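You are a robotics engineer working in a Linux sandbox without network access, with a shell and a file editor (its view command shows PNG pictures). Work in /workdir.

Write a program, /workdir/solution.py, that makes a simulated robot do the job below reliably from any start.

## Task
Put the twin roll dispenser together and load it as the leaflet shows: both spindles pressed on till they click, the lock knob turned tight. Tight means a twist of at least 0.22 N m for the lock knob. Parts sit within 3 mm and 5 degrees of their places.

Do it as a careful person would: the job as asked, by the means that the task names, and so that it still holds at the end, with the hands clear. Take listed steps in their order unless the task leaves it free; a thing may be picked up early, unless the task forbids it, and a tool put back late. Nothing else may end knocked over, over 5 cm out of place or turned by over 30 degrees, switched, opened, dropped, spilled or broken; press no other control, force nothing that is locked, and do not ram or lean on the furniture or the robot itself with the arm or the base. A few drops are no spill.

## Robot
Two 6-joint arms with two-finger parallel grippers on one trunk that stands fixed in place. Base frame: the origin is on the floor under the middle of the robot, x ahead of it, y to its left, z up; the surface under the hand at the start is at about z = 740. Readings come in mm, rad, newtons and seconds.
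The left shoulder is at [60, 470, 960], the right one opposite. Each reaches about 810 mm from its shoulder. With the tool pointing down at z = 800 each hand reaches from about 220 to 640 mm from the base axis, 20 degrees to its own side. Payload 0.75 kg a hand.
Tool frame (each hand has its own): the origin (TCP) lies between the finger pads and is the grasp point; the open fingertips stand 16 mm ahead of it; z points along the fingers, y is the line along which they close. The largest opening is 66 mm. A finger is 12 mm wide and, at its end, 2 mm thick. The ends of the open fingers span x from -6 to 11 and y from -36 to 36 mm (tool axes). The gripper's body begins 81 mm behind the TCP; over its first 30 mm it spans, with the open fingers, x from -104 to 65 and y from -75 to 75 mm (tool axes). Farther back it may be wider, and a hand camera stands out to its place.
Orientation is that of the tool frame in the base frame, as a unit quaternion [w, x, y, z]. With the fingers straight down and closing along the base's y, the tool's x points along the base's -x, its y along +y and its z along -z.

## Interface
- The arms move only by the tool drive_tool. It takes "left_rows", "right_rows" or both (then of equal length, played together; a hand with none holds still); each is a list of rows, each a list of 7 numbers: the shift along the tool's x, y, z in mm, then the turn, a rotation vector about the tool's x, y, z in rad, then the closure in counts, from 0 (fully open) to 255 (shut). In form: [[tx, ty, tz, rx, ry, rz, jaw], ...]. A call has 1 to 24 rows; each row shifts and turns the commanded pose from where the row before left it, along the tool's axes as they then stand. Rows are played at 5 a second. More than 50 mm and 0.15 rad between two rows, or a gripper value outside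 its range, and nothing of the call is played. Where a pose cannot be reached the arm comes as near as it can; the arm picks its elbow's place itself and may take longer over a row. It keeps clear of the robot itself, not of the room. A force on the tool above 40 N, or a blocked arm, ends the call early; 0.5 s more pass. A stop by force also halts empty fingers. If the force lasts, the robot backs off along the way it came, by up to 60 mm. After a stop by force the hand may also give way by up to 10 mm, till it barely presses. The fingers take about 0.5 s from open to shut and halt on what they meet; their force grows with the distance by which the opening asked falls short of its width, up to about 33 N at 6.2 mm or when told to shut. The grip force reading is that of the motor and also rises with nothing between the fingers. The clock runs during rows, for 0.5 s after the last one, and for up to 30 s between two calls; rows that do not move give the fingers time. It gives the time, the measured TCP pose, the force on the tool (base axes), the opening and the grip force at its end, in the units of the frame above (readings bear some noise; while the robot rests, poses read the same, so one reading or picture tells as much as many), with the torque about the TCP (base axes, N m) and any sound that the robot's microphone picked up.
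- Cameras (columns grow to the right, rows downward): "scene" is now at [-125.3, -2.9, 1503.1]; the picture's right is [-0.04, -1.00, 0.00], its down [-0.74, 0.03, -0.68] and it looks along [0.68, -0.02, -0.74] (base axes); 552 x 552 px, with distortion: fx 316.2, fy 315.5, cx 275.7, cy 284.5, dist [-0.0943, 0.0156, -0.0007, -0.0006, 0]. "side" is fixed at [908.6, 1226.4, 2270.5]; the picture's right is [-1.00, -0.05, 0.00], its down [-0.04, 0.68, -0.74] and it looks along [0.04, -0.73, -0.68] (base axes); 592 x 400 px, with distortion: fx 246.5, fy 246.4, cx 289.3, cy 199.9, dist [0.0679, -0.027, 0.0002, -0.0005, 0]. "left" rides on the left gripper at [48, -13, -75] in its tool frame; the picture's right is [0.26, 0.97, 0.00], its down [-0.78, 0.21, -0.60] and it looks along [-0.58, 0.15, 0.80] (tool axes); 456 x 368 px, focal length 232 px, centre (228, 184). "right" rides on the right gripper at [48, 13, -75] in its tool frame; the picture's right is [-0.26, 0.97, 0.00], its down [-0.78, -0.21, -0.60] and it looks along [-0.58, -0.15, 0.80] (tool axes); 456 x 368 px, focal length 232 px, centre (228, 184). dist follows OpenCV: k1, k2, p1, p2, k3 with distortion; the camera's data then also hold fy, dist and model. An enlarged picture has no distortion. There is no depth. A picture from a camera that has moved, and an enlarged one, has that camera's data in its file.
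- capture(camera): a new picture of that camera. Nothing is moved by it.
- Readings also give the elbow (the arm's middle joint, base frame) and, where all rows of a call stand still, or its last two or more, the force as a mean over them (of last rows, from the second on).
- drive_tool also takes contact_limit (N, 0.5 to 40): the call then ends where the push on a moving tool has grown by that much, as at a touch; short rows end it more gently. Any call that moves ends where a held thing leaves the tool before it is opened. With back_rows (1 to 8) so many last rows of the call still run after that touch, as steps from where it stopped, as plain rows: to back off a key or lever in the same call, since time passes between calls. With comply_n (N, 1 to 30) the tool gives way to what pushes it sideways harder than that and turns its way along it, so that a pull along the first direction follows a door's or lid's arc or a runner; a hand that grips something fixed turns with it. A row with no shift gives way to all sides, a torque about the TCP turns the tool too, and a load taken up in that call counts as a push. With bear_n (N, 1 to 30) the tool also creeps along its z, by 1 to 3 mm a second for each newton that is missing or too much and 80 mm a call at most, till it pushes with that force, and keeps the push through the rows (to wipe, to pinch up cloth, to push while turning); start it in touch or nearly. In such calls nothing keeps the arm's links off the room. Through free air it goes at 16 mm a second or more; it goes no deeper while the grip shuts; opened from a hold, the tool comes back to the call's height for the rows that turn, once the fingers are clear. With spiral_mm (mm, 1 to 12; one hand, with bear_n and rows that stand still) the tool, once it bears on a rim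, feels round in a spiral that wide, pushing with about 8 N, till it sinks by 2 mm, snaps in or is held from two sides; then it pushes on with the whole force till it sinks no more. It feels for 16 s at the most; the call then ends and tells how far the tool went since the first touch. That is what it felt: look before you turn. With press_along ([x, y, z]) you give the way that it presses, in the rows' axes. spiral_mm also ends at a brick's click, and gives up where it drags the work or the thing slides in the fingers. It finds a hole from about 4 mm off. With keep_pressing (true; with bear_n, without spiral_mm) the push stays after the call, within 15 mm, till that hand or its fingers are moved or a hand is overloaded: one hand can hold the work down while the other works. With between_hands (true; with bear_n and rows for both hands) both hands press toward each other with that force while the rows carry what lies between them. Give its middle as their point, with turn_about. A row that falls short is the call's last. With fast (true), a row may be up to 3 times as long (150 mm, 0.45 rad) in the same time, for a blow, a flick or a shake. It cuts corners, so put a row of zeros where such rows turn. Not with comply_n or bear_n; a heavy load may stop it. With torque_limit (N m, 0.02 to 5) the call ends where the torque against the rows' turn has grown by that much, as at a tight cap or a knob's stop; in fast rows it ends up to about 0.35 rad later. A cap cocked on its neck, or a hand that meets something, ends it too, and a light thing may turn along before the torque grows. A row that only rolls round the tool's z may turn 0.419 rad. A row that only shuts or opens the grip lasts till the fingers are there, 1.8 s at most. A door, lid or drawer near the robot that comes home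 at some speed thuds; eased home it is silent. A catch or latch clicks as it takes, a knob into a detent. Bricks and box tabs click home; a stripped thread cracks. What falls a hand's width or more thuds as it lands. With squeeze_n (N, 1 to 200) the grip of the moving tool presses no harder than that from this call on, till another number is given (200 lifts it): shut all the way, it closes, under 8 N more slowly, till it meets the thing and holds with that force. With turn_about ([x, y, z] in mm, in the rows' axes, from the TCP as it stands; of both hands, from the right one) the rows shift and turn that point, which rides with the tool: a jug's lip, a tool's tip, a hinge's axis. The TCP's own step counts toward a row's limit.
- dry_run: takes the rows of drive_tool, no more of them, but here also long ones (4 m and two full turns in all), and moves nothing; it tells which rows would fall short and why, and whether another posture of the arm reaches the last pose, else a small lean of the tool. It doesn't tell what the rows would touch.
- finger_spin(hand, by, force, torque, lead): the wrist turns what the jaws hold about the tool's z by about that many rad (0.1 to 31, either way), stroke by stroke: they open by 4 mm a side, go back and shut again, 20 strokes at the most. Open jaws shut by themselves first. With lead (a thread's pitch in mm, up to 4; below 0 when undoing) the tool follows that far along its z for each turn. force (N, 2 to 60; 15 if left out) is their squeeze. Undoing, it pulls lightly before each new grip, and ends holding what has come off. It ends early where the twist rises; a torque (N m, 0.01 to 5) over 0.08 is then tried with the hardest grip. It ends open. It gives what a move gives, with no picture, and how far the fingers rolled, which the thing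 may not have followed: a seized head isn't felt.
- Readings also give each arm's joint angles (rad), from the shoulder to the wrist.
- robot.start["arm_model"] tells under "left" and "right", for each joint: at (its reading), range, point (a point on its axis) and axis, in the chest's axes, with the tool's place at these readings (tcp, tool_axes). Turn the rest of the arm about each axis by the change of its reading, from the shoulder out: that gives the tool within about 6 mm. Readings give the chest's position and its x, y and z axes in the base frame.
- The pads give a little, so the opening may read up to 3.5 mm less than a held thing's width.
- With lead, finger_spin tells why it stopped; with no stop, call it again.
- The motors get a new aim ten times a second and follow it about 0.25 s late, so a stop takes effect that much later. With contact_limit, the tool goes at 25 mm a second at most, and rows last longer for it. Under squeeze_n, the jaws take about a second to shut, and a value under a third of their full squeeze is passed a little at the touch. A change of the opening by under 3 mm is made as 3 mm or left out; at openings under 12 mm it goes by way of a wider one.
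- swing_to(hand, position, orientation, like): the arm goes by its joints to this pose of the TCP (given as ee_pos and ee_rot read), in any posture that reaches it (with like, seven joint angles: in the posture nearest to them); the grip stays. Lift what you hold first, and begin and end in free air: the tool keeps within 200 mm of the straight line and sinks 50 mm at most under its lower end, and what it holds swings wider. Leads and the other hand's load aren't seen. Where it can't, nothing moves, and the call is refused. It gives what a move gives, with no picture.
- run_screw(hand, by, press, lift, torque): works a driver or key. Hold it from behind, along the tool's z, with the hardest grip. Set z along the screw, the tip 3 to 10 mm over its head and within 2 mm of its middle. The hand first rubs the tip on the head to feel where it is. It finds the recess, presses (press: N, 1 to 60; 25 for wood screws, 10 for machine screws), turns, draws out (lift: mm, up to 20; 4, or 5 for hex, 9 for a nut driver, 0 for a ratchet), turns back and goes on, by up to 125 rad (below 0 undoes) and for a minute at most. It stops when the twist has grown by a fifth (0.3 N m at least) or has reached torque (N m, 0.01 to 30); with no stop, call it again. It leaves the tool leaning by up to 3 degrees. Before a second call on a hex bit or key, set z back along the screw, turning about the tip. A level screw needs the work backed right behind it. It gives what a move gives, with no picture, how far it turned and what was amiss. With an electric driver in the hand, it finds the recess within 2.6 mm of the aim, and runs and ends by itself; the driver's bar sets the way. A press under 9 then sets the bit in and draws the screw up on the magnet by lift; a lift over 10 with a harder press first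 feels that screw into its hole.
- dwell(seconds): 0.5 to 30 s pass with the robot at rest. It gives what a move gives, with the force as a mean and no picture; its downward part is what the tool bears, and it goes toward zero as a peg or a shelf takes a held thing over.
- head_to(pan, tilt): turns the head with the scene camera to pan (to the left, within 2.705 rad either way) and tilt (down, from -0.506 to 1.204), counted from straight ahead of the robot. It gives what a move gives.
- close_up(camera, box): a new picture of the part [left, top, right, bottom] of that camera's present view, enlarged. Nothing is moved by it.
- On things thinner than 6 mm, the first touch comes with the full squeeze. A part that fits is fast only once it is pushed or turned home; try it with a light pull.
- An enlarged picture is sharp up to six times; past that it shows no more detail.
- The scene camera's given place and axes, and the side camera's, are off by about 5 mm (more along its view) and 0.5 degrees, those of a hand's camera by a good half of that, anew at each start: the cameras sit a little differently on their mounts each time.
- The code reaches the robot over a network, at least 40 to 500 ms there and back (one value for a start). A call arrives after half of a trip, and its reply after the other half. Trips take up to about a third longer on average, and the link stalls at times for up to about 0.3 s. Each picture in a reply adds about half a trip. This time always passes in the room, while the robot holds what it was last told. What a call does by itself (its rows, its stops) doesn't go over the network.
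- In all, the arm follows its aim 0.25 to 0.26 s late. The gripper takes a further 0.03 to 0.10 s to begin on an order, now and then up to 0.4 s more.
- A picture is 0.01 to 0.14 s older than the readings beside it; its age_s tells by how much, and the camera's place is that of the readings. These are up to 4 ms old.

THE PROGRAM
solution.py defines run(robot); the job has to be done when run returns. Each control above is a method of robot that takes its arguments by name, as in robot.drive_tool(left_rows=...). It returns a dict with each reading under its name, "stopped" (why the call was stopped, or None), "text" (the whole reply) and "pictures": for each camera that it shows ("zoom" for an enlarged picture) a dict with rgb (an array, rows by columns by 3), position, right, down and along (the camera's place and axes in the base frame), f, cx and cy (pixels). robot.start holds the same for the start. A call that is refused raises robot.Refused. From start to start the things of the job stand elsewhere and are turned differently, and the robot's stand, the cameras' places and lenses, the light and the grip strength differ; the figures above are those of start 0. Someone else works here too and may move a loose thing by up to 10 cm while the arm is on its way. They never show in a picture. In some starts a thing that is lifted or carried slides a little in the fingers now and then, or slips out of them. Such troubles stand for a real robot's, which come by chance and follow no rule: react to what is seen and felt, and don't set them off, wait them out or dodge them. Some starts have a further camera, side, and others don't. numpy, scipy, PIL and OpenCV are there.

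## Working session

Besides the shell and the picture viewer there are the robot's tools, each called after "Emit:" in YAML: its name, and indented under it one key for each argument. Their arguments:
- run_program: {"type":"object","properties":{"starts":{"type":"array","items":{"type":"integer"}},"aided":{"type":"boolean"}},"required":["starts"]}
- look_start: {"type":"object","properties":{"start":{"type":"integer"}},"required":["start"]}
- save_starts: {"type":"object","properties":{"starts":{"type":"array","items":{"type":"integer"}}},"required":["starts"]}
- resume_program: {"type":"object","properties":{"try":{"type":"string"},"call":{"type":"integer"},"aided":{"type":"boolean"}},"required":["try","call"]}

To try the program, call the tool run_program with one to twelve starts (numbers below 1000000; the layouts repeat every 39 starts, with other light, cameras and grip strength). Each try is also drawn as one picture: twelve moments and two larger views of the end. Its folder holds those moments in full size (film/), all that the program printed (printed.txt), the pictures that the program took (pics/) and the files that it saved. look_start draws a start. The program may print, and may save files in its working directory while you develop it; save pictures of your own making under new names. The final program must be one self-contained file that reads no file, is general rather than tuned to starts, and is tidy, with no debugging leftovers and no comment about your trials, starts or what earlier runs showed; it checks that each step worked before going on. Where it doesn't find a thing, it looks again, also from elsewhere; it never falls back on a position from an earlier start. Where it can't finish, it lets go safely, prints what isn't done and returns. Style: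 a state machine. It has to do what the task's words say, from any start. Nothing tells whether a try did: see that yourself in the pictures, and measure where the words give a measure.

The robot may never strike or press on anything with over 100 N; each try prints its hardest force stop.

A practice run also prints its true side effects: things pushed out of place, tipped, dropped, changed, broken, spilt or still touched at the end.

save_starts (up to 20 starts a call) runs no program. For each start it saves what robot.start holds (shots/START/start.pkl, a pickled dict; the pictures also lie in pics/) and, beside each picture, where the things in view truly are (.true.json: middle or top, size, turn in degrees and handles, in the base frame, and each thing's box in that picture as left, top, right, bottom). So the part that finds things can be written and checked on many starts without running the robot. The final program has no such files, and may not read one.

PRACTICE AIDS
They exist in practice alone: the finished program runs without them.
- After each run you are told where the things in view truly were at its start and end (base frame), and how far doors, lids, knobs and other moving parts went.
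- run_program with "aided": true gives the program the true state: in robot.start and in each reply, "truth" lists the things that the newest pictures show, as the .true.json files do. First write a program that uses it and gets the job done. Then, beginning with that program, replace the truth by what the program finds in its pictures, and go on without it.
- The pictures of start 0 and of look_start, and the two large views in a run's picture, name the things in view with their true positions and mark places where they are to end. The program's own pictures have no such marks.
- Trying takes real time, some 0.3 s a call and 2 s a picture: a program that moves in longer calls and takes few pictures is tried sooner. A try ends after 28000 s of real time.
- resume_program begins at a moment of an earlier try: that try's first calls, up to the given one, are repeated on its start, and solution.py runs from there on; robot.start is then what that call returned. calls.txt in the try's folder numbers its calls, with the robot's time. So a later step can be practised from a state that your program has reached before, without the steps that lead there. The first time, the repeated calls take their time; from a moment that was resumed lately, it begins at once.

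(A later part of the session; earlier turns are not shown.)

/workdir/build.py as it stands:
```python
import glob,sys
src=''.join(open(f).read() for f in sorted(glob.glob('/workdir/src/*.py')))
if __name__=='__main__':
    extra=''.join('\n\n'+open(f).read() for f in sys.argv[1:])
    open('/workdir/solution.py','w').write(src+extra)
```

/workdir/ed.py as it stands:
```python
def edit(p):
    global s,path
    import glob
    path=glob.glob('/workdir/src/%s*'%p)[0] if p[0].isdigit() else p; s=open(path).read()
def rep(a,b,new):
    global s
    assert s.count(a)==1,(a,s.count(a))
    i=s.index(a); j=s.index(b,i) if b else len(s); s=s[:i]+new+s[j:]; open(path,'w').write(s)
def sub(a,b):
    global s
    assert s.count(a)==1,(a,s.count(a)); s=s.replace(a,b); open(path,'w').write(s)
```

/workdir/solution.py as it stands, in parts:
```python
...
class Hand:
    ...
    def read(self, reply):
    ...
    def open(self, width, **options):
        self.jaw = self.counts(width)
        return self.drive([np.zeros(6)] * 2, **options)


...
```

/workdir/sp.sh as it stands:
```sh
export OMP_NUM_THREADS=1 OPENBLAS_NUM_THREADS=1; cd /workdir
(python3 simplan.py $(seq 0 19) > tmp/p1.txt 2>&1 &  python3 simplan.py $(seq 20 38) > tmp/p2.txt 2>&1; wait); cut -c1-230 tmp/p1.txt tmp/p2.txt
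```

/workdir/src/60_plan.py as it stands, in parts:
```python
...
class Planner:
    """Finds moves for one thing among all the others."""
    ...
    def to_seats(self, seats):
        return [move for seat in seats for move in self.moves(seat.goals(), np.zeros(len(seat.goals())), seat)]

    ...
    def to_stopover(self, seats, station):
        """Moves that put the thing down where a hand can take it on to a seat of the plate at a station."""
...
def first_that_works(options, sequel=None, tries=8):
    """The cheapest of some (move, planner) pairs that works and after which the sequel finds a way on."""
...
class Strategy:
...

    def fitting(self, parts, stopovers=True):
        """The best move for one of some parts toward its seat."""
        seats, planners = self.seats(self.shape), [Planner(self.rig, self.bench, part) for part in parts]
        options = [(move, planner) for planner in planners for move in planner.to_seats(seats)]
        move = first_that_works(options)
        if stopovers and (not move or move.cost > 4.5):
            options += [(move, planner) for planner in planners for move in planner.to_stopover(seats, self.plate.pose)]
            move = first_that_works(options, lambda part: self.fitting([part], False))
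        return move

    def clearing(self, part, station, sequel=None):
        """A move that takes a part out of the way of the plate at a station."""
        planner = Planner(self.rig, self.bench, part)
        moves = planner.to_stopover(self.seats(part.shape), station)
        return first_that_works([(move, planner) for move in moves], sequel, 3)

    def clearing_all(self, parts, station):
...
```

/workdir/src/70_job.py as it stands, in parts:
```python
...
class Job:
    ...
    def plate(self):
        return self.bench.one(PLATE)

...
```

```bash
cd /workdir && cp tmp/p1.txt tmp/p1_old.txt; cp tmp/p2.txt tmp/p2_old.txt; time bash sp.sh > tmp/sp_new.txt; cut -c1-200 tmp/sp_new.txt
```

```text
0 12s [R<3 360,600] [k<5 510,480] [P> 330,45 0°] s< s<4 r< r<^ R<^ R<^ Sh> C> k<
1 26s [R<3 360,510] [s<4 405,608] [s<4 581,569] [k<4 555,450] [P<5 345,60 -170°] s< s< r< r< R<^ R<^ Sh> C> k<
2 17s [r<3 405,570] [s<4 480,503] [P>15 405,120 0°] s< s< r< r< R<^ R<3^ [P< 390,-30 9°]M0.71B8.7,10.9 Sh> C> k>
3 27s [R<3 540,570] [s<4 405,548] [s<4 308,390] [P>14 420,120 0°] s< s<4 r< r< R<^ R<^ Sh<13 [P<6 480,-90 9°]M0.74B8.5,12.3 [C>3 600,-480] C> k>
4 14s [R<3 480,510] [P>18 465,135 -9°]B9.6,10.8 s< s> r< r< R<^ [P<5 360,-75 0°]M0.59B9.1,11.0 R<^ Sh> C> k>3
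5 9s [P<17 345,450 0°] s< s< r< r< R<^ [P<7 345,-75 -180°]M0.59B5.5,10.9 R<^ Sh> C> k>
6 17s [r<3 540,540] [P>16 390,60 0°] [s>5 435,-563] s> [s>8 345,-518] s> r< r< R<^ [R<5 555,390] R<^ [P< 390,-30 0°]M0.71B9.4,10.9 Sh> C> k>
7 21s [r<3 570,450] [s<4 424,600] [P>13 345,90 0°] s< [s<4 450,472] s< r< r< R<^ [P<6 390,-45 -99°]M0.59B9.4,10.8 [R<11 345,360] R<^ Sh> C> k>
8 16s [R<3 585,435] [r>3 375,-645] [P>24 405,45 -40°] s> s< r< r> R<^ [P<3 345,-75 49°]M0.59B10.0,10.8 R<^ Sh> C> k>
9 14s [P<20 420,525 -9°]B10.8,10.8 s< [s>4 360,-142] s< r< r< R<^ [R<5 375,180] R<^ [P<7 450,-60 -100°]M0.71B5.7,11.6 Sh> C> k>
10 13s [P<16 465,90 -30°] s< [s<4 435,518] s< r< r< R<^ [k>3 405,-390] [P<5 390,-45 -49°]M0.59B9.7,10.8 R<^ Sh> C> k>
11 14s [R<3 615,600] [P<21 525,345 0°]B10.9,10.9 s< s< r< r< R<^ R<^ [k<7 480,540] [P<6 420,30 90°]M0.71 Sh> C> k<
12 10s [P<22 540,510 0°] s< s< r< r< R<^ [P<8 360,-90 -180°]M0.59B9.2,10.9 R<^ Sh> C> k>
13 14s [P<18 510,510 0°]B10.8,10.8 s< s< r< r< [R<5 480,225] R<^ [P<7 405,-30 130°]M0.59B9.3,10.9 [R<5 525,360] R<^ [P> 420,-615 29°]M0.71 Sh> C> k>
14 20s [R<3 540,435] [r<3 570,300] [P>17 390,150 90°]B9.4,10.7 s> s< r< r< R<^ [R<6 405,450] R<^ [P< 390,-30 0°]M0.71B7.9,10.9 Sh> C> k>
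15 18s [s<4 409,329] [s<4 525,517] [P>15 390,45 40°] s< s< r< r< [R<6 345,345] R<^ [k>3 405,-660] [P<3 345,-75 40°]M0.59B9.7,10.8 [R<6 390,240] R<^ Sh> C> k>
16 15s [r<3 450,390] [s<5 555,353] [P>18 450,75 -49°] s< s< r< r<3 R<^ [R<5 420,330] R<^ [P<3 435,-90 -29°]M0.71B9.7,11.7 Sh> C> k>
17 14s [r<3 480,525] [k<6 465,435] [P>3 360,45 79°] s< [s<5 359,304] s< r< r< R<^ R<^ [P< 345,45 9°]M0.71 Sh>4 C> k<
18 17s [k<3 555,540] [s<4 465,548] [P<4 345,45 -100°] s< [s<5 284,589] s< r< r< R<^ R<^ Sh> C> k<
19 12s [P<18 600,465 9°] s< [s>5 360,-142] s< r< r< R<^ R<3^ [P<6 405,-30 -9°]M0.71B9.9,11.1 Sh> C> k>
20 17s [s<4 424,374] [P>16 420,120 -40°] s< [s<7 439,344] s< r< r< R<^ [P<5 390,-45 -59°]M0.59B8.7,10.8 R<^ [P> 390,-75 0°]M0.71 Sh> C> k>
21 16s [s<4 465,503] [P<19 345,195 9°] s< [s>8 431,-270] s> r< r< R<^ [P<6 390,-45 -99°]M0.59B7.5,10.8 R<^ Sh> C> k>
22 18s [r<3 480,495] [r<3 555,390] [P>17 390,120 0°] s> [P<16 435,120 150°] s> r< r< R<^ [R<5 525,420] R<^ [P< 405,-75 20°]M0.71B9.2,11.4 Sh> C> k>
23 11s [P<17 405,480 0°] s< s< r< r< R<^ R<^ [P<25 390,45 119°]M0.71 [P>3 435,-555 0°]M0.71B10.7,10.7 Sh> C> k>
24 25s [r<3 435,585] [r<3 540,270] [s<4 510,458] [P>14 360,90 0°] s< s< r< r<^ R<^ R<^ [P< 360,-30 -9°]M0.71 Sh> C> k>
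25 20s [R<3 555,450] [r<3 405,345] [s<4 450,473] [P>5 330,15 -100°] s< [s<5 330,382] s< r< r> R<^ R<^ Sh>3 C> k>
26 17s [R<3 420,600] [P<16 495,150 59°] s< [s<5 285,487] s< r< r< R<^ R<^ [P< 390,-15 0°]M0.71B9.7,10.7 Sh> C> k>
27 14s [R<3 390,540] [P<15 450,150 0°] s< s>3 r< r< R<^ [P<9 360,-75 -170°]M0.59B10.0,11.3 R<^ Sh> C> k>
28 60s [R<3 525,525] [P>15 405,60 59°] s< [s<4 394,299] [s<4 394,299] [s<4 394,299] [s<4 394,299] [s<4 394,299] [s<4 394,299] [s<4 394,299] [s<4 394,299] [s<4 394,299] [s<4 394,299] [s<4 394,299] [s<4
29 12s [r<3 570,495] [P>15 375,60 -30°] [s<4 289,555] [P<5 330,30 -150°] s< s< r< r< R<^ R<^ Sh> C> k>
30 18s [R<3 480,465] [s<4 626,464] [P>16 435,90 -40°] s< [s>6 330,-157] s< r< r< R<^ R<^ [P< 405,-60 20°]M0.71B9.9,11.3 Sh> C> k>
31 21s [r<3 495,525] [s<4 439,359] [s>4 420,-382] [P>10 330,15 149°] s< s> r< r<^ R<^ [R<5 495,495] R<^ Sh> C> k>
32 18s [r>3 405,-645] [k<3 525,465] [s<4 435,488] [P>10 345,60 0°] s< [s<12 334,585] s< r< r> R<^ R<^ Sh>4 C> k<
33 9s [P<16 465,105 40°] s< s<4 r< r< R<^ R<^ [k>3 480,-480] [P<5 435,-60 -49°]M0.71B9.7,11.4 Sh> C> k>
34 14s [s<4 435,548] [P<15 360,75 90°] s< [s<5 349,509] s< r< r< R<^ [P<5 390,-45 -80°]M0.59B9.5,10.8 R<^ Sh> C> k>
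35 26s [r<3 570,450] [s<4 439,540] [s<4 349,525] [P>14 390,75 0°] s< s<4 r< r< R<^ [R<5 495,465] R<^ [P< 390,-30 0°]M0.71B9.1,10.9 Sh> C> k>
36 24s [r<3 510,375] [r<3 420,480] [R<4 540,525] [P>17 450,135 -20°]B9.6,10.8 s< [s<10 349,284] s< r< r< R<^ R<^ [P<5 450,-105 -59°]M0.71B9.5,12.1 Sh> C> k>
37 14s [s<4 454,555] [P>16 390,105 20°] s< s> r< r< R<^ [k>3 420,-585] [P<5 360,-75 -29°]M0.59B8.3,11.0 R<^ Sh> C> k>
38 11s [R<3 405,615] [P<14 525,405 0°] s< s<3 r< r< R<^ R<^ [P<7 465,-75 -59°]M0.71B7.9,11.9 Sh> C> k>
real	6m18.513s
user	10m43.534s
sys	0m50.497s
```

```bash
cd /workdir && cat > e.py <<'EOF'
from ed import *
edit('60')
rep('''    def fitting(self, parts, stopovers=True):''','''    def clearing(self''','''    def fitting(self, parts, stopovers=True):
        """The best move for one of some parts toward its seat; a stopover has to make the way on easier."""
        seats, planners = self.seats(self.shape), [Planner(self.rig, self.bench, part) for part in parts]
        options = [(move, planner) for planner in planners for move in planner.to_seats(seats)]
        direct = first_that_works(options)
        if not stopovers or direct and direct.cost < 4.5:
            return direct

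        def easier(part):
            onward = self.fitting([part], False)
            return onward and (not direct or onward.cost < direct.cost - 1)

        options += [(move, planner) for planner in planners for move in planner.to_stopover(seats, self.plate.pose)]
        return first_that_works(options, easier) or direct

''')
EOF
python3 e.py && python3 build.py && awk 'length>120' src/*; cp tmp/sp_new.txt tmp/sp_prev.txt; time bash sp.sh > tmp/sp_new.txt; diff <(sed 's/^\([0-9]*\) [0-9]*s/\1/' tmp/sp_prev.txt) <(sed 's/^\([0-9]*\) [0-9]*s/\1/' tmp/sp_new.txt) | grep '^>' | cut -c1-200; awk '{print $2}' tmp/sp_new.txt | tr '\n' ' '
```

```text
> 28 [R<3 525,525] [P>15 405,60 59°] s< [s<4 284,529] s< r< r< R<^ [R<5 375,360] R<^ [P<3 405,-45 0°]M0.71B9.5,11.1 Sh> C> [k>4 495,-315] k>
12s 24s 17s 25s 13s 10s 17s 21s 17s 13s 12s 14s 9s 13s 21s 22s 16s 15s 16s 10s 17s 15s 17s 11s 24s 22s 16s 13s 19s 13s 18s 21s 19s 10s 15s 24s 24s 13s 9s real	5m33.600s
user	10m0.655s
sys	0m46.875s
```

```bash
cd /workdir && python3 build.py && rm -rf tmp/src_080 && cp -r src tmp/src_080 && cp solution.py tmp/solution_080.py && python3 -c "import ast;ast.parse(open('solution.py').read())" && wc solution.py && grep -n "open(\|pickle\|truth" solution.py | grep -v "hand.open\|def open"; ls runs | sed 's/.*_start//' | sort -un | awk '$1>=288' | tr '\n' ' '
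```

```text
  2559  14859 123522 solution.py
312 313 314 315 316 317 318 319 320 321 322 323 
```

Emit:
run_program:
  starts: [288,289,290,291,292,293,294,295,296,297,298,299]

```text
start 288: the program ran to its end; ended at 1424 s after 766 calls; force stops 0; side effects: none; picture: runs/080_start288/film.png
truly, at the start (base frame, mm): back plate middle [494.0, -212.0, 811.0], turned 8.0 degrees; dispenser cover middle [574.0, -526.0, 805.0], turned 143.0 degrees; shutter middle [331.0, -389.0, 793.0], turned -107.0 degrees; brake ring middle [348.0, 188.0, 745.0], turned 150.0 degrees; pink toilet roll middle [575.0, 18.0, 789.0], turned -161.0 degrees; brake ring middle [504.0, 272.0, 745.0], turned -139.0 degrees; pink toilet roll middle [692.0, 220.0, 789.0], turned -84.0 degrees; lock knob middle [292.0, -215.0, 751.0], turned 90.0 degrees; roll spindle middle [323.0, 67.0, 758.0], turned 95.0 degrees; roll spindle middle [451.0, 123.0, 758.0], turned 102.0 degrees; slotted block middle [331.0, -389.0, 754.0], turned -107.0 degrees
truly, at the end (base frame, mm): back plate middle [393.0, -44.0, 811.0], turned -52.0 degrees; dispenser cover middle [394.0, -44.0, 809.0], turned -52.0 degrees; shutter middle [372.0, -117.0, 789.0], turned 128.0 degrees; brake ring middle [355.0, 6.0, 749.0], turned -172.0 degrees; pink toilet roll middle [354.0, 4.0, 803.0], turned -1.0 degrees; brake ring middle [432.0, -94.0, 749.0], turned 72.0 degrees; pink toilet roll middle [434.0, -93.0, 803.0], turned 138.0 degrees; lock knob middle [393.0, -44.0, 886.0], turned -1.0 degrees; roll spindle middle [431.0, -94.0, 796.0], turned -45.0 degrees; roll spindle middle [354.0, 6.0, 796.0], turned 60.0 degrees; slotted block middle [332.0, -389.0, 754.0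], turned -107.0 degrees
Setback: the left hand was stopped: stopped in row 9 (left hand): the held thing left the tool; the commanded pose is now the measured one.
The dispenser is put together and loaded.

start 289: the program ran to its end; ended at 1384 s after 688 calls; force stops 0; side effects: none; picture: runs/080_start289/film.png
truly, at the start (base frame, mm): back plate middle [573.0, -250.0, 811.0], turned 77.0 degrees; dispenser cover middle [522.0, -609.0, 805.0], turned 7.0 degrees; shutter middle [396.0, -404.0, 793.0], turned -79.0 degrees; brake ring middle [490.0, -62.0, 745.0], turned -87.0 degrees; pink toilet roll middle [461.0, 257.0, 789.0], turned -145.0 degrees; brake ring middle [363.0, 123.0, 745.0], turned 57.0 degrees; pink toilet roll middle [656.0, 274.0, 789.0], turned 12.0 degrees; lock knob middle [289.0, -591.0, 751.0], turned 150.0 degrees; roll spindle middle [473.0, 34.0, 758.0], turned -22.0 degrees; roll spindle middle [333.0, 237.0, 758.0], turned -112.0 degrees; slotted block middle [396.0, -404.0, 754.0], turned -79.0 degrees
truly, at the end (base frame, mm): back plate middle [449.0, -60.0, 811.0], turned -24.0 degrees; dispenser cover middle [449.0, -60.0, 809.0], turned -24.0 degrees; shutter middle [466.0, -135.0, 789.0], turned 156.0 degrees; brake ring middle [506.0, -85.0, 749.0], turned 160.0 degrees; pink toilet roll middle [391.0, -37.0, 803.0], turned 133.0 degrees; brake ring middle [391.0, -35.0, 749.0], turned -131.0 degrees; pink toilet roll middle [506.0, -86.0, 803.0], turned 48.0 degrees; lock knob middle [449.0, -60.0, 886.0], turned -62.0 degrees; roll spindle middle [506.0, -85.0, 796.0], turned -5.0 degrees; roll spindle middle [391.0, -34.0, 796.0], turned 171.0 degrees; slotted block middle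 [395.0, -405.0, 754.0], turned -79.0 degrees
The dispenser is put together and loaded.

start 290: the program ran to its end; ended at 1240 s after 673 calls; force stops 0; side effects: none; picture: runs/080_start290/film.png
truly, at the start (base frame, mm): back plate middle [443.0, -13.0, 811.0], turned 178.0 degrees; dispenser cover middle [518.0, -378.0, 805.0], turned -179.0 degrees; shutter middle [445.0, -214.0, 793.0], turned -66.0 degrees; brake ring middle [327.0, 138.0, 745.0], turned -63.0 degrees; pink toilet roll middle [562.0, 170.0, 789.0], turned -27.0 degrees; brake ring middle [433.0, 214.0, 745.0], turned -161.0 degrees; pink toilet roll middle [666.0, 418.0, 789.0], turned 162.0 degrees; lock knob middle [401.0, -127.0, 751.0], turned 180.0 degrees; roll spindle middle [526.0, 336.0, 758.0], turned -30.0 degrees; roll spindle middle [311.0, 343.0, 758.0], turned 148.0 degrees; slotted block middle [445.0, -214.0, 754.0], turned -66.0 degrees
truly, at the end (base frame, mm): back plate middle [352.0, 51.0, 811.0], turned -93.0 degrees; dispenser cover middle [352.0, 51.0, 809.0], turned -93.0 degrees; shutter middle [289.0, 8.0, 789.0], turned 87.0 degrees; brake ring middle [355.0, 114.0, 749.0], turned -167.0 degrees; pink toilet roll middle [353.0, 113.0, 803.0], turned -148.0 degrees; brake ring middle [350.0, -12.0, 749.0], turned -103.0 degrees; pink toilet roll middle [351.0, -12.0, 803.0], turned 110.0 degrees; lock knob middle [352.0, 51.0, 886.0], turned -108.0 degrees; roll spindle middle [355.0, 114.0, 796.0], turned 73.0 degrees; roll spindle middle [349.0, -12.0, 796.0], turned -69.0 degrees
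Setback: the spindle is no longer where it was.
The dispenser is put together and loaded.

start 291: the program ran to its end; ended at 1277 s after 648 calls; force stops 0; side effects: none; picture: runs/080_start291/film.png
truly, at the start (base frame, mm): back plate middle [511.0, 0.0, 811.0], turned 13.0 degrees; dispenser cover middle [555.0, -291.0, 805.0], turned -169.0 degrees; shutter middle [330.0, -211.0, 793.0], turned -73.0 degrees; brake ring middle [353.0, 443.0, 745.0], turned 90.0 degrees; pink toilet roll middle [537.0, 223.0, 789.0], turned -89.0 degrees; brake ring middle [393.0, 233.0, 745.0], turned 142.0 degrees; pink toilet roll middle [515.0, 434.0, 789.0], turned 78.0 degrees; lock knob middle [367.0, 146.0, 751.0], turned -107.0 degrees; roll spindle middle [360.0, 318.0, 758.0], turned -11.0 degrees; roll spindle middle [327.0, -12.0, 758.0], turned 84.0 degrees; slotted block middle [330.0, -211.0, 754.0], turned -73.0 degrees
truly, at the end (base frame, mm): back plate middle [347.0, 51.0, 811.0], turned -88.0 degrees; dispenser cover middle [347.0, 52.0, 809.0], turned -88.0 degrees; shutter middle [287.0, 3.0, 789.0], turned 91.0 degrees; brake ring middle [349.0, -11.0, 749.0], turned -147.0 degrees; pink toilet roll middle [351.0, -13.0, 803.0], turned -24.0 degrees; brake ring middle [345.0, 114.0, 749.0], turned 83.0 degrees; pink toilet roll middle [342.0, 115.0, 803.0], turned -8.0 degrees; lock knob middle [347.0, 51.0, 886.0], turned 71.0 degrees; roll spindle middle [349.0, -12.0, 796.0], turned 107.0 degrees; roll spindle middle [345.0, 114.0, 796.0], turned 25.0 degrees
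Setback: the spindle is no longer where it was.
The dispenser is put together and loaded.

start 292: the program ran to its end; ended at 1155 s after 632 calls; force stops 0; side effects: none; picture: runs/080_start292/film.png
truly, at the start (base frame, mm): back plate middle [548.0, -13.0, 811.0], turned -94.0 degrees; dispenser cover middle [517.0, -440.0, 805.0], turned 66.0 degrees; shutter middle [466.0, -234.0, 793.0], turned -94.0 degrees; brake ring middle [324.0, 261.0, 745.0], turned 156.0 degrees; pink toilet roll middle [625.0, 227.0, 789.0], turned 95.0 degrees; brake ring middle [455.0, 195.0, 745.0], turned -88.0 degrees; pink toilet roll middle [457.0, 420.0, 789.0], turned 107.0 degrees; lock knob middle [572.0, -217.0, 751.0], turned 136.0 degrees; roll spindle middle [363.0, -71.0, 758.0], turned -105.0 degrees; roll spindle middle [382.0, 117.0, 758.0], turned 19.0 degrees; slotted block middle [466.0, -234.0, 754.0], turned -94.0 degrees
truly, at the end (base frame, mm): back plate middle [421.0, -30.0, 811.0], turned -74.0 degrees; dispenser cover middle [421.0, -30.0, 809.0], turned -74.0 degrees; shutter middle [374.0, -91.0, 789.0], turned 106.0 degrees; brake ring middle [404.0, 31.0, 749.0], turned 53.0 degrees; pink toilet roll middle [406.0, 32.0, 803.0], turned 125.0 degrees; brake ring middle [438.0, -91.0, 749.0], turned -178.0 degrees; pink toilet roll middle [440.0, -90.0, 803.0], turned 118.0 degrees; lock knob middle [421.0, -30.0, 886.0], turned -122.0 degrees; roll spindle middle [438.0, -91.0, 796.0], turned -93.0 degrees; roll spindle middle [404.0, 30.0, 796.0], turned 135.0 degrees
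The dispenser is put together and loaded.

start 293: the program ran to its end; ended at 1269 s after 660 calls; force stops 0; side effects: none; picture: runs/080_start293/film.png
truly, at the start (base frame, mm): back plate middle [511.0, -123.0, 811.0], turned -77.0 degrees; dispenser cover middle [518.0, -461.0, 805.0], turned 107.0 degrees; shutter middle [361.0, -355.0, 793.0], turned -90.0 degrees; brake ring middle [335.0, 243.0, 745.0], turned 111.0 degrees; pink toilet roll middle [318.0, -56.0, 789.0], turned 171.0 degrees; brake ring middle [551.0, 102.0, 745.0], turned 121.0 degrees; pink toilet roll middle [612.0, 290.0, 789.0], turned 178.0 degrees; lock knob middle [277.0, -245.0, 751.0], turned -54.0 degrees; roll spindle middle [440.0, 144.0, 758.0], turned -138.0 degrees; roll spindle middle [641.0, 188.0, 758.0], turned 2.0 degrees; slotted block middle [361.0, -355.0, 754.0], turned -90.0 degrees
truly, at the end (base frame, mm): back plate middle [375.0, -38.0, 811.0], turned -114.0 degrees; dispenser cover middle [376.0, -39.0, 809.0], turned -114.0 degrees; shutter middle [298.0, -55.0, 789.0], turned -114.0 degrees; brake ring middle [401.0, 19.0, 749.0], turned 42.0 degrees; pink toilet roll middle [350.0, -97.0, 803.0], turned 171.0 degrees; brake ring middle [350.0, -96.0, 749.0], turned 158.0 degrees; pink toilet roll middle [399.0, 19.0, 803.0], turned 62.0 degrees; lock knob middle [375.0, -38.0, 886.0], turned -171.0 degrees; roll spindle middle [400.0, 20.0, 796.0], turned -2.0 degrees; roll spindle middle [350.0, -96.0, 796.0], turned -147.0 degrees
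Setback: the spindle is no longer where it was.
The dispenser is put together and loaded.

start 294: the program ran to its end; ended at 1172 s after 654 calls; force stops 0; side effects: none; picture: runs/080_start294/film.png
truly, at the start (base frame, mm): back plate middle [469.0, -53.0, 811.0], turned -95.0 degrees; dispenser cover middle [576.0, -412.0, 805.0], turned 150.0 degrees; shutter middle [355.0, -336.0, 793.0], turned -78.0 degrees; brake ring middle [299.0, 17.0, 745.0], turned -75.0 degrees; pink toilet roll middle [489.0, 199.0, 789.0], turned -90.0 degrees; brake ring middle [449.0, 373.0, 745.0], turned -79.0 degrees; pink toilet roll middle [629.0, 300.0, 789.0], turned 5.0 degrees; lock knob middle [267.0, -330.0, 751.0], turned 71.0 degrees; roll spindle middle [616.0, -104.0, 758.0], turned -45.0 degrees; roll spindle middle [366.0, 187.0, 758.0], turned -170.0 degrees; slotted block middle [355.0, -336.0, 754.0], turned -78.0 degrees
truly, at the end (base frame, mm): back plate middle [343.0, -32.0, 811.0], turned -94.0 degrees; dispenser cover middle [343.0, -32.0, 809.0], turned -94.0 degrees; shutter middle [279.0, -74.0, 789.0], turned -94.0 degrees; brake ring middle [339.0, -95.0, 749.0], turned 101.0 degrees; pink toilet roll middle [339.0, -93.0, 803.0], turned -141.0 degrees; brake ring middle [347.0, 31.0, 749.0], turned 156.0 degrees; pink toilet roll middle [350.0, 32.0, 803.0], turned 2.0 degrees; lock knob middle [343.0, -32.0, 886.0], turned 132.0 degrees; roll spindle middle [339.0, -95.0, 796.0], turned -138.0 degrees; roll spindle middle [348.0, 31.0, 796.0], turned 35.0 degrees
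The dispenser is put together and loaded.

start 295: the program ran to its end; ended at 1504 s after 756 calls; force stops 0; side effects: none; picture: runs/080_start295/film.png
truly, at the start (base frame, mm): back plate middle [569.0, -138.0, 811.0], turned 87.0 degrees; dispenser cover middle [575.0, -592.0, 805.0], turned 117.0 degrees; shutter middle [374.0, -367.0, 793.0], turned -118.0 degrees; brake ring middle [433.0, 158.0, 745.0], turned -82.0 degrees; pink toilet roll middle [620.0, 107.0, 789.0], turned -85.0 degrees; brake ring middle [463.0, 58.0, 745.0], turned -131.0 degrees; pink toilet roll middle [627.0, 270.0, 789.0], turned 47.0 degrees; lock knob middle [588.0, -310.0, 751.0], turned -104.0 degrees; roll spindle middle [375.0, -198.0, 758.0], turned 62.0 degrees; roll spindle middle [350.0, -92.0, 758.0], turned -30.0 degrees; slotted block middle [374.0, -367.0, 754.0], turned -118.0 degrees
truly, at the end (base frame, mm): back plate middle [405.0, -77.0, 811.0], turned -104.0 degrees; dispenser cover middle [405.0, -77.0, 809.0], turned -104.0 degrees; shutter middle [335.0, -106.0, 789.0], turned -104.0 degrees; brake ring middle [420.0, -16.0, 749.0], turned 130.0 degrees; pink toilet roll middle [392.0, -138.0, 803.0], turned -27.0 degrees; brake ring middle [390.0, -137.0, 749.0], turned 20.0 degrees; pink toilet roll middle [419.0, -16.0, 803.0], turned -144.0 degrees; lock knob middle [405.0, -77.0, 886.0], turned 155.0 degrees; roll spindle middle [390.0, -138.0, 796.0], turned -60.0 degrees; roll spindle middle [420.0, -15.0, 796.0], turned 93.0 degrees; slotted block middle [373.0, -367.0, 754.0], turned -117.0 degrees
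Setback: the roll does not reach the bench.
Setback: the roll does not show in the hand.
The dispenser is put together and loaded.

start 296: the program ran to its end; ended at 1172 s after 651 calls; force stops 0; side effects: none; picture: runs/080_start296/film.png
truly, at the start (base frame, mm): back plate middle [527.0, -20.0, 811.0], turned 177.0 degrees; dispenser cover middle [525.0, -262.0, 805.0], turned 119.0 degrees; shutter middle [331.0, -174.0, 793.0], turned -79.0 degrees; brake ring middle [466.0, 115.0, 745.0], turned 83.0 degrees; pink toilet roll middle [505.0, 226.0, 789.0], turned 166.0 degrees; brake ring middle [389.0, 271.0, 745.0], turned -110.0 degrees; pink toilet roll middle [577.0, 373.0, 789.0], turned 156.0 degrees; lock knob middle [330.0, -361.0, 751.0], turned -180.0 degrees; roll spindle middle [364.0, 164.0, 758.0], turned -151.0 degrees; roll spindle middle [311.0, 7.0, 758.0], turned 161.0 degrees; slotted block middle [331.0, -174.0, 754.0], turned -79.0 degrees
truly, at the end (base frame, mm): back plate middle [355.0, -578.0, 811.0], turned -93.0 degrees; dispenser cover middle [355.0, -578.0, 809.0], turned -93.0 degrees; shutter middle [291.0, -621.0, 789.0], turned -93.0 degrees; brake ring middle [351.0, -641.0, 749.0], turned 49.0 degrees; pink toilet roll middle [357.0, -516.0, 803.0], turned -45.0 degrees; brake ring middle [358.0, -515.0, 749.0], turned -98.0 degrees; pink toilet roll middle [352.0, -643.0, 803.0], turned -92.0 degrees; lock knob middle [355.0, -578.0, 886.0], turned -132.0 degrees; roll spindle middle [358.0, -515.0, 796.0], turned 152.0 degrees; roll spindle middle [352.0, -641.0, 796.0], turned 86.0 degrees
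Setback: the left hand was stopped: stopped in row 19 (left hand): the held thing left the tool; the commanded pose is now the measured one.
The dispenser is put together and loaded.

start 297: the program ran to its end; ended at 1357 s after 705 calls; force stops 0; side effects: none; picture: runs/080_start297/film.png
truly, at the start (base frame, mm): back plate middle [524.0, -126.0, 811.0], turned -86.0 degrees; dispenser cover middle [552.0, -465.0, 805.0], turned 70.0 degrees; shutter middle [318.0, -263.0, 793.0], turned -75.0 degrees; brake ring middle [281.0, 150.0, 745.0], turned 35.0 degrees; pink toilet roll middle [534.0, 94.0, 789.0], turned -79.0 degrees; brake ring middle [358.0, 54.0, 745.0], turned 71.0 degrees; pink toilet roll middle [392.0, 354.0, 789.0], turned -36.0 degrees; lock knob middle [385.0, -400.0, 751.0], turned -27.0 degrees; roll spindle middle [374.0, 177.0, 758.0], turned 82.0 degrees; roll spindle middle [640.0, 394.0, 758.0], turned 100.0 degrees; slotted block middle [318.0, -263.0, 754.0], turned -75.0 degrees
truly, at the end (base frame, mm): back plate middle [389.0, -90.0, 811.0], turned 174.0 degrees; dispenser cover middle [552.0, -465.0, 805.0], turned 70.0 degrees; shutter middle [614.0, -311.0, 775.0], turned 51.0 degrees; brake ring middle [452.0, -96.0, 749.0], turned 164.0 degrees; pink toilet roll middle [326.0, -86.0, 803.0], turned -131.0 degrees; brake ring middle [327.0, -83.0, 749.0], turned -100.0 degrees; pink toilet roll middle [451.0, -94.0, 803.0], turned -24.0 degrees; lock knob middle [385.0, -400.0, 751.0], turned -27.0 degrees; roll spindle middle [452.0, -96.0, 796.0], turned -57.0 degrees; roll spindle middle [327.0, -83.0, 796.0], turned 140.0 degrees
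Setback: the shutter does not find its slot.
Setback: the right hand was stopped: stopped in row 10 (right hand): the held thing left the tool; the commanded pose is now the measured one.
Setback: the shutter is not in the hand.
Setback: the shutter is no longer where it was.
Setback: the shutter is not in the hand.
Setback: the shutter is not in the hand.
Setback: the shutter is no longer where it was.
Setback: the shutter is no longer where it was.
Setback: the shutter is no longer where it was.
Setback: the shutter is no longer where it was.
Setback: the shutter is not in the hand.
Setback: the shutter is not in the hand.
Not done: shutter, cover, lock knob.

start 298: the program ran to its end; ended at 1717 s after 741 calls; force stops 0; side effects: none; picture: runs/080_start298/film.png
truly, at the start (base frame, mm): back plate middle [371.0, -175.0, 811.0], turned 7.0 degrees; dispenser cover middle [552.0, -532.0, 805.0], turned 106.0 degrees; shutter middle [333.0, -370.0, 793.0], turned -120.0 degrees; brake ring middle [505.0, -5.0, 745.0], turned -119.0 degrees; pink toilet roll middle [359.0, 143.0, 789.0], turned -79.0 degrees; brake ring middle [228.0, 22.0, 745.0], turned 138.0 degrees; pink toilet roll middle [645.0, 301.0, 789.0], turned -26.0 degrees; lock knob middle [271.0, -489.0, 751.0], turned 88.0 degrees; roll spindle middle [335.0, 18.0, 758.0], turned -41.0 degrees; roll spindle middle [505.0, 271.0, 758.0], turned 23.0 degrees; slotted block middle [333.0, -370.0, 754.0], turned -120.0 degrees; dispenser leaflet middle [720.0, -72.0, 873.0], turned -106.0 degrees
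truly, at the end (base frame, mm): back plate middle [326.0, 18.0, 811.0], turned -93.0 degrees; dispenser cover middle [325.0, 18.0, 809.0], turned -93.0 degrees; shutter middle [262.0, -25.0, 789.0], turned 87.0 degrees; brake ring middle [322.0, -45.0, 749.0], turned -38.0 degrees; pink toilet roll middle [326.0, 80.0, 803.0], turned -173.0 degrees; brake ring middle [329.0, 81.0, 749.0], turned 90.0 degrees; pink toilet roll middle [324.0, -47.0, 803.0], turned -69.0 degrees; lock knob middle [326.0, 18.0, 886.0], turned 47.0 degrees; roll spindle middle [329.0, 81.0, 796.0], turned 18.0 degrees; roll spindle middle [323.0, -45.0, 796.0], turned 149.0 degrees; slotted block middle [332.0, -369.0, 754.0], turned -120.0 degrees
Setback: the spindle does not show in the hand.
The dispenser is put together and loaded.

start 299: the program ran to its end; ended at 1263 s after 694 calls; force stops 0; side effects: none; picture: runs/080_start299/film.png
truly, at the start (base frame, mm): back plate middle [442.0, -33.0, 811.0], turned -176.0 degrees; dispenser cover middle [567.0, -362.0, 805.0], turned -22.0 degrees; shutter middle [294.0, -207.0, 793.0], turned -76.0 degrees; brake ring middle [371.0, 420.0, 745.0], turned 135.0 degrees; pink toilet roll middle [503.0, 170.0, 789.0], turned 25.0 degrees; brake ring middle [288.0, 188.0, 745.0], turned -45.0 degrees; pink toilet roll middle [549.0, 493.0, 789.0], turned -44.0 degrees; lock knob middle [278.0, -389.0, 751.0], turned 134.0 degrees; roll spindle middle [374.0, 167.0, 758.0], turned -111.0 degrees; roll spindle middle [662.0, 283.0, 758.0], turned -10.0 degrees; slotted block middle [294.0, -207.0, 754.0], turned -76.0 degrees
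truly, at the end (base frame, mm): back plate middle [372.0, -18.0, 811.0], turned -111.0 degrees; dispenser cover middle [372.0, -18.0, 809.0], turned -111.0 degrees; shutter middle [298.0, -40.0, 789.0], turned -111.0 degrees; brake ring middle [350.0, -77.0, 749.0], turned -79.0 degrees; pink toilet roll middle [394.0, 41.0, 803.0], turned -11.0 degrees; brake ring middle [394.0, 41.0, 749.0], turned 52.0 degrees; pink toilet roll middle [351.0, -78.0, 803.0], turned -42.0 degrees; lock knob middle [372.0, -18.0, 886.0], turned 71.0 degrees; roll spindle middle [349.0, -77.0, 796.0], turned -14.0 degrees; roll spindle middle [394.0, 41.0, 796.0], turned 173.0 degrees
Setback: the left hand was stopped: stopped in row 9 (left hand): the held thing left the tool; the commanded pose is now the measured one.
The dispenser is put together and loaded.
```

View /workdir/runs/080_start297/film.png

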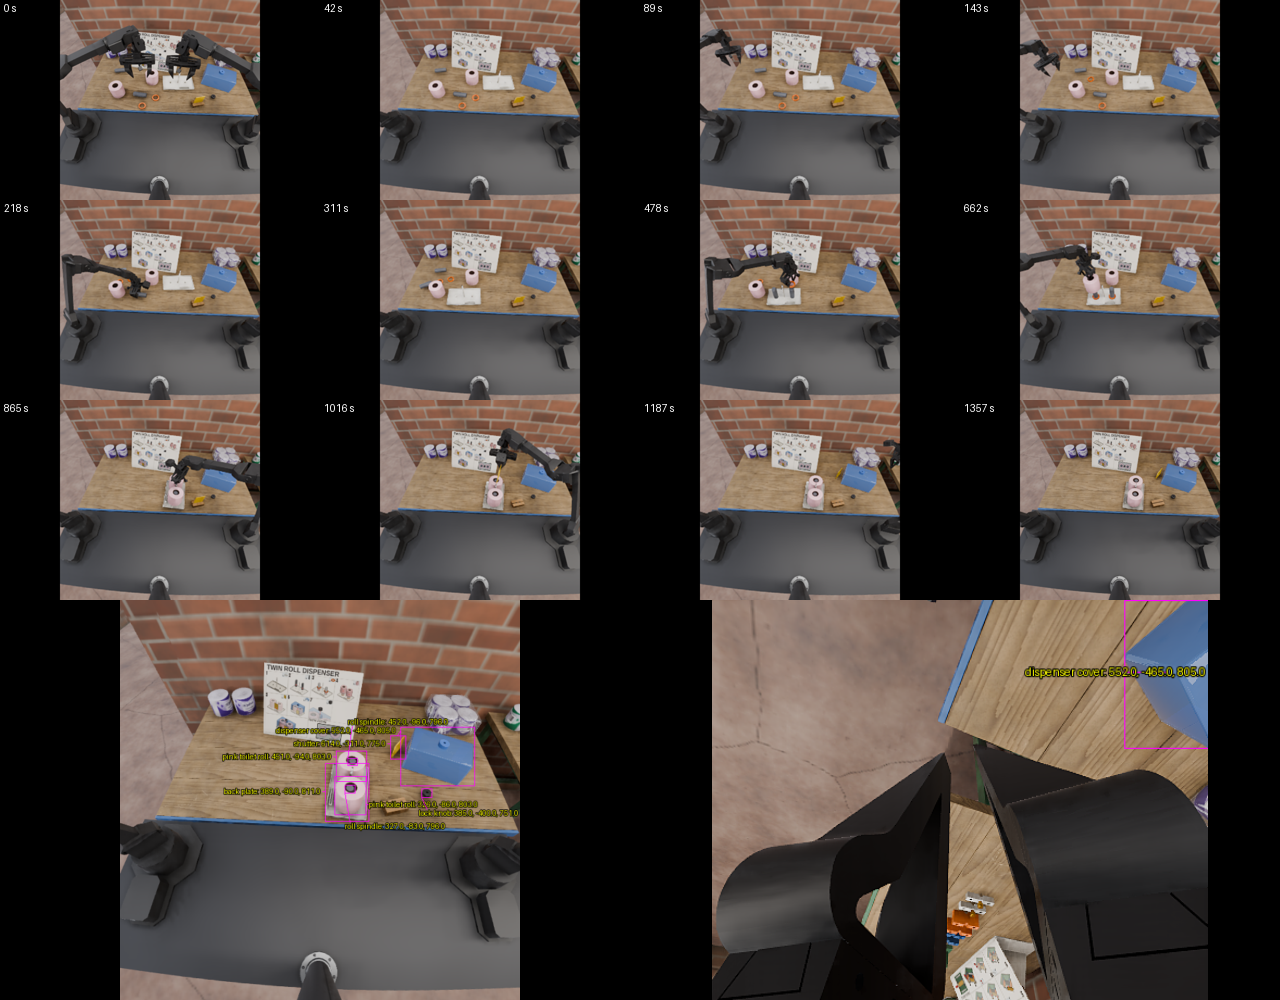

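```bash
cd /workdir; ls runs/080_start297/pics | grep png | tr '\n' ' ' | cut -c1-6000 | awk '{for(i=NF-150;i<=NF;i++) printf "%s ", $i}' | sed 's/.png//g'; cat sh.py
```

```text
192_zoom 195_zoom 196_zoom 205_zoom 206_zoom 211_zoom 212_zoom 225_zoom 226_zoom 227_zoom 228_zoom 231_zoom 232_zoom 243_zoom 244_zoom 248_zoom 249_zoom 263_zoom 264_zoom 265_zoom 266_zoom 271_zoom 272_zoom 281_zoom 282_zoom 288_zoom 289_zoom 312_zoom 313_zoom 314_zoom 315_zoom 316_zoom 320_zoom 321_zoom 330_zoom 331_zoom 338_zoom 339_zoom 363_zoom 364_zoom 365_zoom 366_zoom 367_zoom 372_zoom 373_zoom 381_zoom 382_zoom 389_zoom 390_zoom 407_zoom 408_zoom 409_zoom 410_zoom 411_zoom 416_zoom 417_zoom 439_zoom 440_zoom 441_zoom 442_zoom 446_zoom 447_zoom 456_zoom 457_zoom 462_zoom 463_zoom 480_zoom 481_zoom 482_zoom 483_zoom 484_zoom 488_zoom 489_zoom 506_zoom 507_zoom 508_zoom 509_zoom 512_zoom 513_zoom 524_zoom 525_zoom 532_zoom 533_zoom 537_zoom 538_zoom 542_zoom 543_zoom 586_zoom 587_zoom 588_zoom 589_zoom 598_zoom 599_zoom 600_zoom 601_zoom 604_zoom 605_zoom 618_zoom 619_zoom 620_zoom 621_zoom 624_zoom 625_zoom 631_zoom 632_zoom 633_zoom 634_zoom 637_zoom 638_zoom 650_zoom 651_zoom 652_zoom 653_zoom 656_zoom 657_zoom 668_zoom 669_zoom 670_zoom 671_zoom 676_zoom 677_zoom 684_zoom 685_zoom 686_zoom 687_zoom 690_zoom 691_zoom 697_zoom 698_zoom 699_zoom 700_zoom 705_zoom 706_zoom 713_zoom 714_zoom 715_zoom 716_zoom 719_zoom 720_zoom 726_zoom 727_zoom 728_zoom 729_zoom 732_zoom 733_zoom 745_zoom 746_zoom 747_zoom 748_zoom 751_zoom 752_zoom import sys,glob; from tools import *
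# sh.py RUN[_START] height cols names...
a=sys.argv[1].split('_'); d=glob.glob('/workdir/runs/%03d_start%s'%(int(a[0]),a[1] if len(a)>1 else '*'))[0]
ims=[im(sorted(glob.glob(d+'/'+n+'*'))[0]) for n in sys.argv[4:]]
H=int(sys.argv[2]); sheet([cv2.resize(i,(i.shape[1]*H//i.shape[0],H),interpolation=cv2.INTER_AREA) for i in ims],int(sys.argv[3]),'/workdir/tmp/a.png')
```

```bash
cd /workdir && python3 sh.py 80_297 400 3 pics/532_zoom.png pics/533_zoom.png pics/537_zoom.png pics/538_zoom.png pics/542_zoom.png pics/543_zoom.png; sed -n '505,585p' runs/080_start297/calls.txt | awk '{printf "%s:%s:%s ", $1,$2,substr($4,1,2)}'
```

```text
505:969.0:dr 506:970.9:dr 507:972.7:dr 508:974.2:dr 509:975.6:dr 510:977.6:dr 511:979.5:dr 512:981.3:dr 513:983.0:dr 514:984.4:dr 515:985.9:dr 516:987.5:dr 517:989.3:dr 518:991.2:dr 519:992.8:dr 520:994.2:dr 521:996.1:dr 522:997.9:dr 523:999.8:dr 524:1002.0:dr 525:1003.4:dr 526:1004.9:dr 527:1006.7:dr 528:1008.5:dr 529:1010.4:dr 530:1015.9:dr 531:1021.4:dr 532:1026.9:dr 533:1028.1:dr 534:1028.2:cl 535:1028.5:cl 536:1028.7:cl 537:1028.9:cl 538:1035.9:dr 539:1038.5:dr 540:1039.9:dr 541:1041.2:dr 542:1046.8:dr 543:1052.2:dr 544:1055.0:dr 545:1055.9:sw 546:1056.0:cl 547:1056.2:cl 548:1056.6:cl 549:1056.8:cl 550:1063.7:dr 551:1067.0:dr 552:1067.1:cl 553:1067.4:cl 554:1069.1:dr 555:1070.5:dr 556:1072.3:dr 557:1074.0:dr 558:1075.4:dr 559:1076.5:dr 560:1078.0:dr 561:1079.0:dr 562:1084.6:dr 563:1088.9:dr 564:1089.7:sw 565:1089.8:cl 566:1090.0:cl 567:1090.3:cl 568:1090.5:cl 569:1097.5:dr 570:1101.0:dr 571:1101.1:cl 572:1101.4:cl 573:1103.1:dr 574:1104.2:dr 575:1109.6:dr 576:1113.1:dr 577:1113.9:sw 578:1114.0:cl 579:1114.3:cl 580:1114.5:cl 581:1114.7:cl 582:1122.0:dr 583:1125.4:dr 584:1125.5:cl 585:1125.8:cl 
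```

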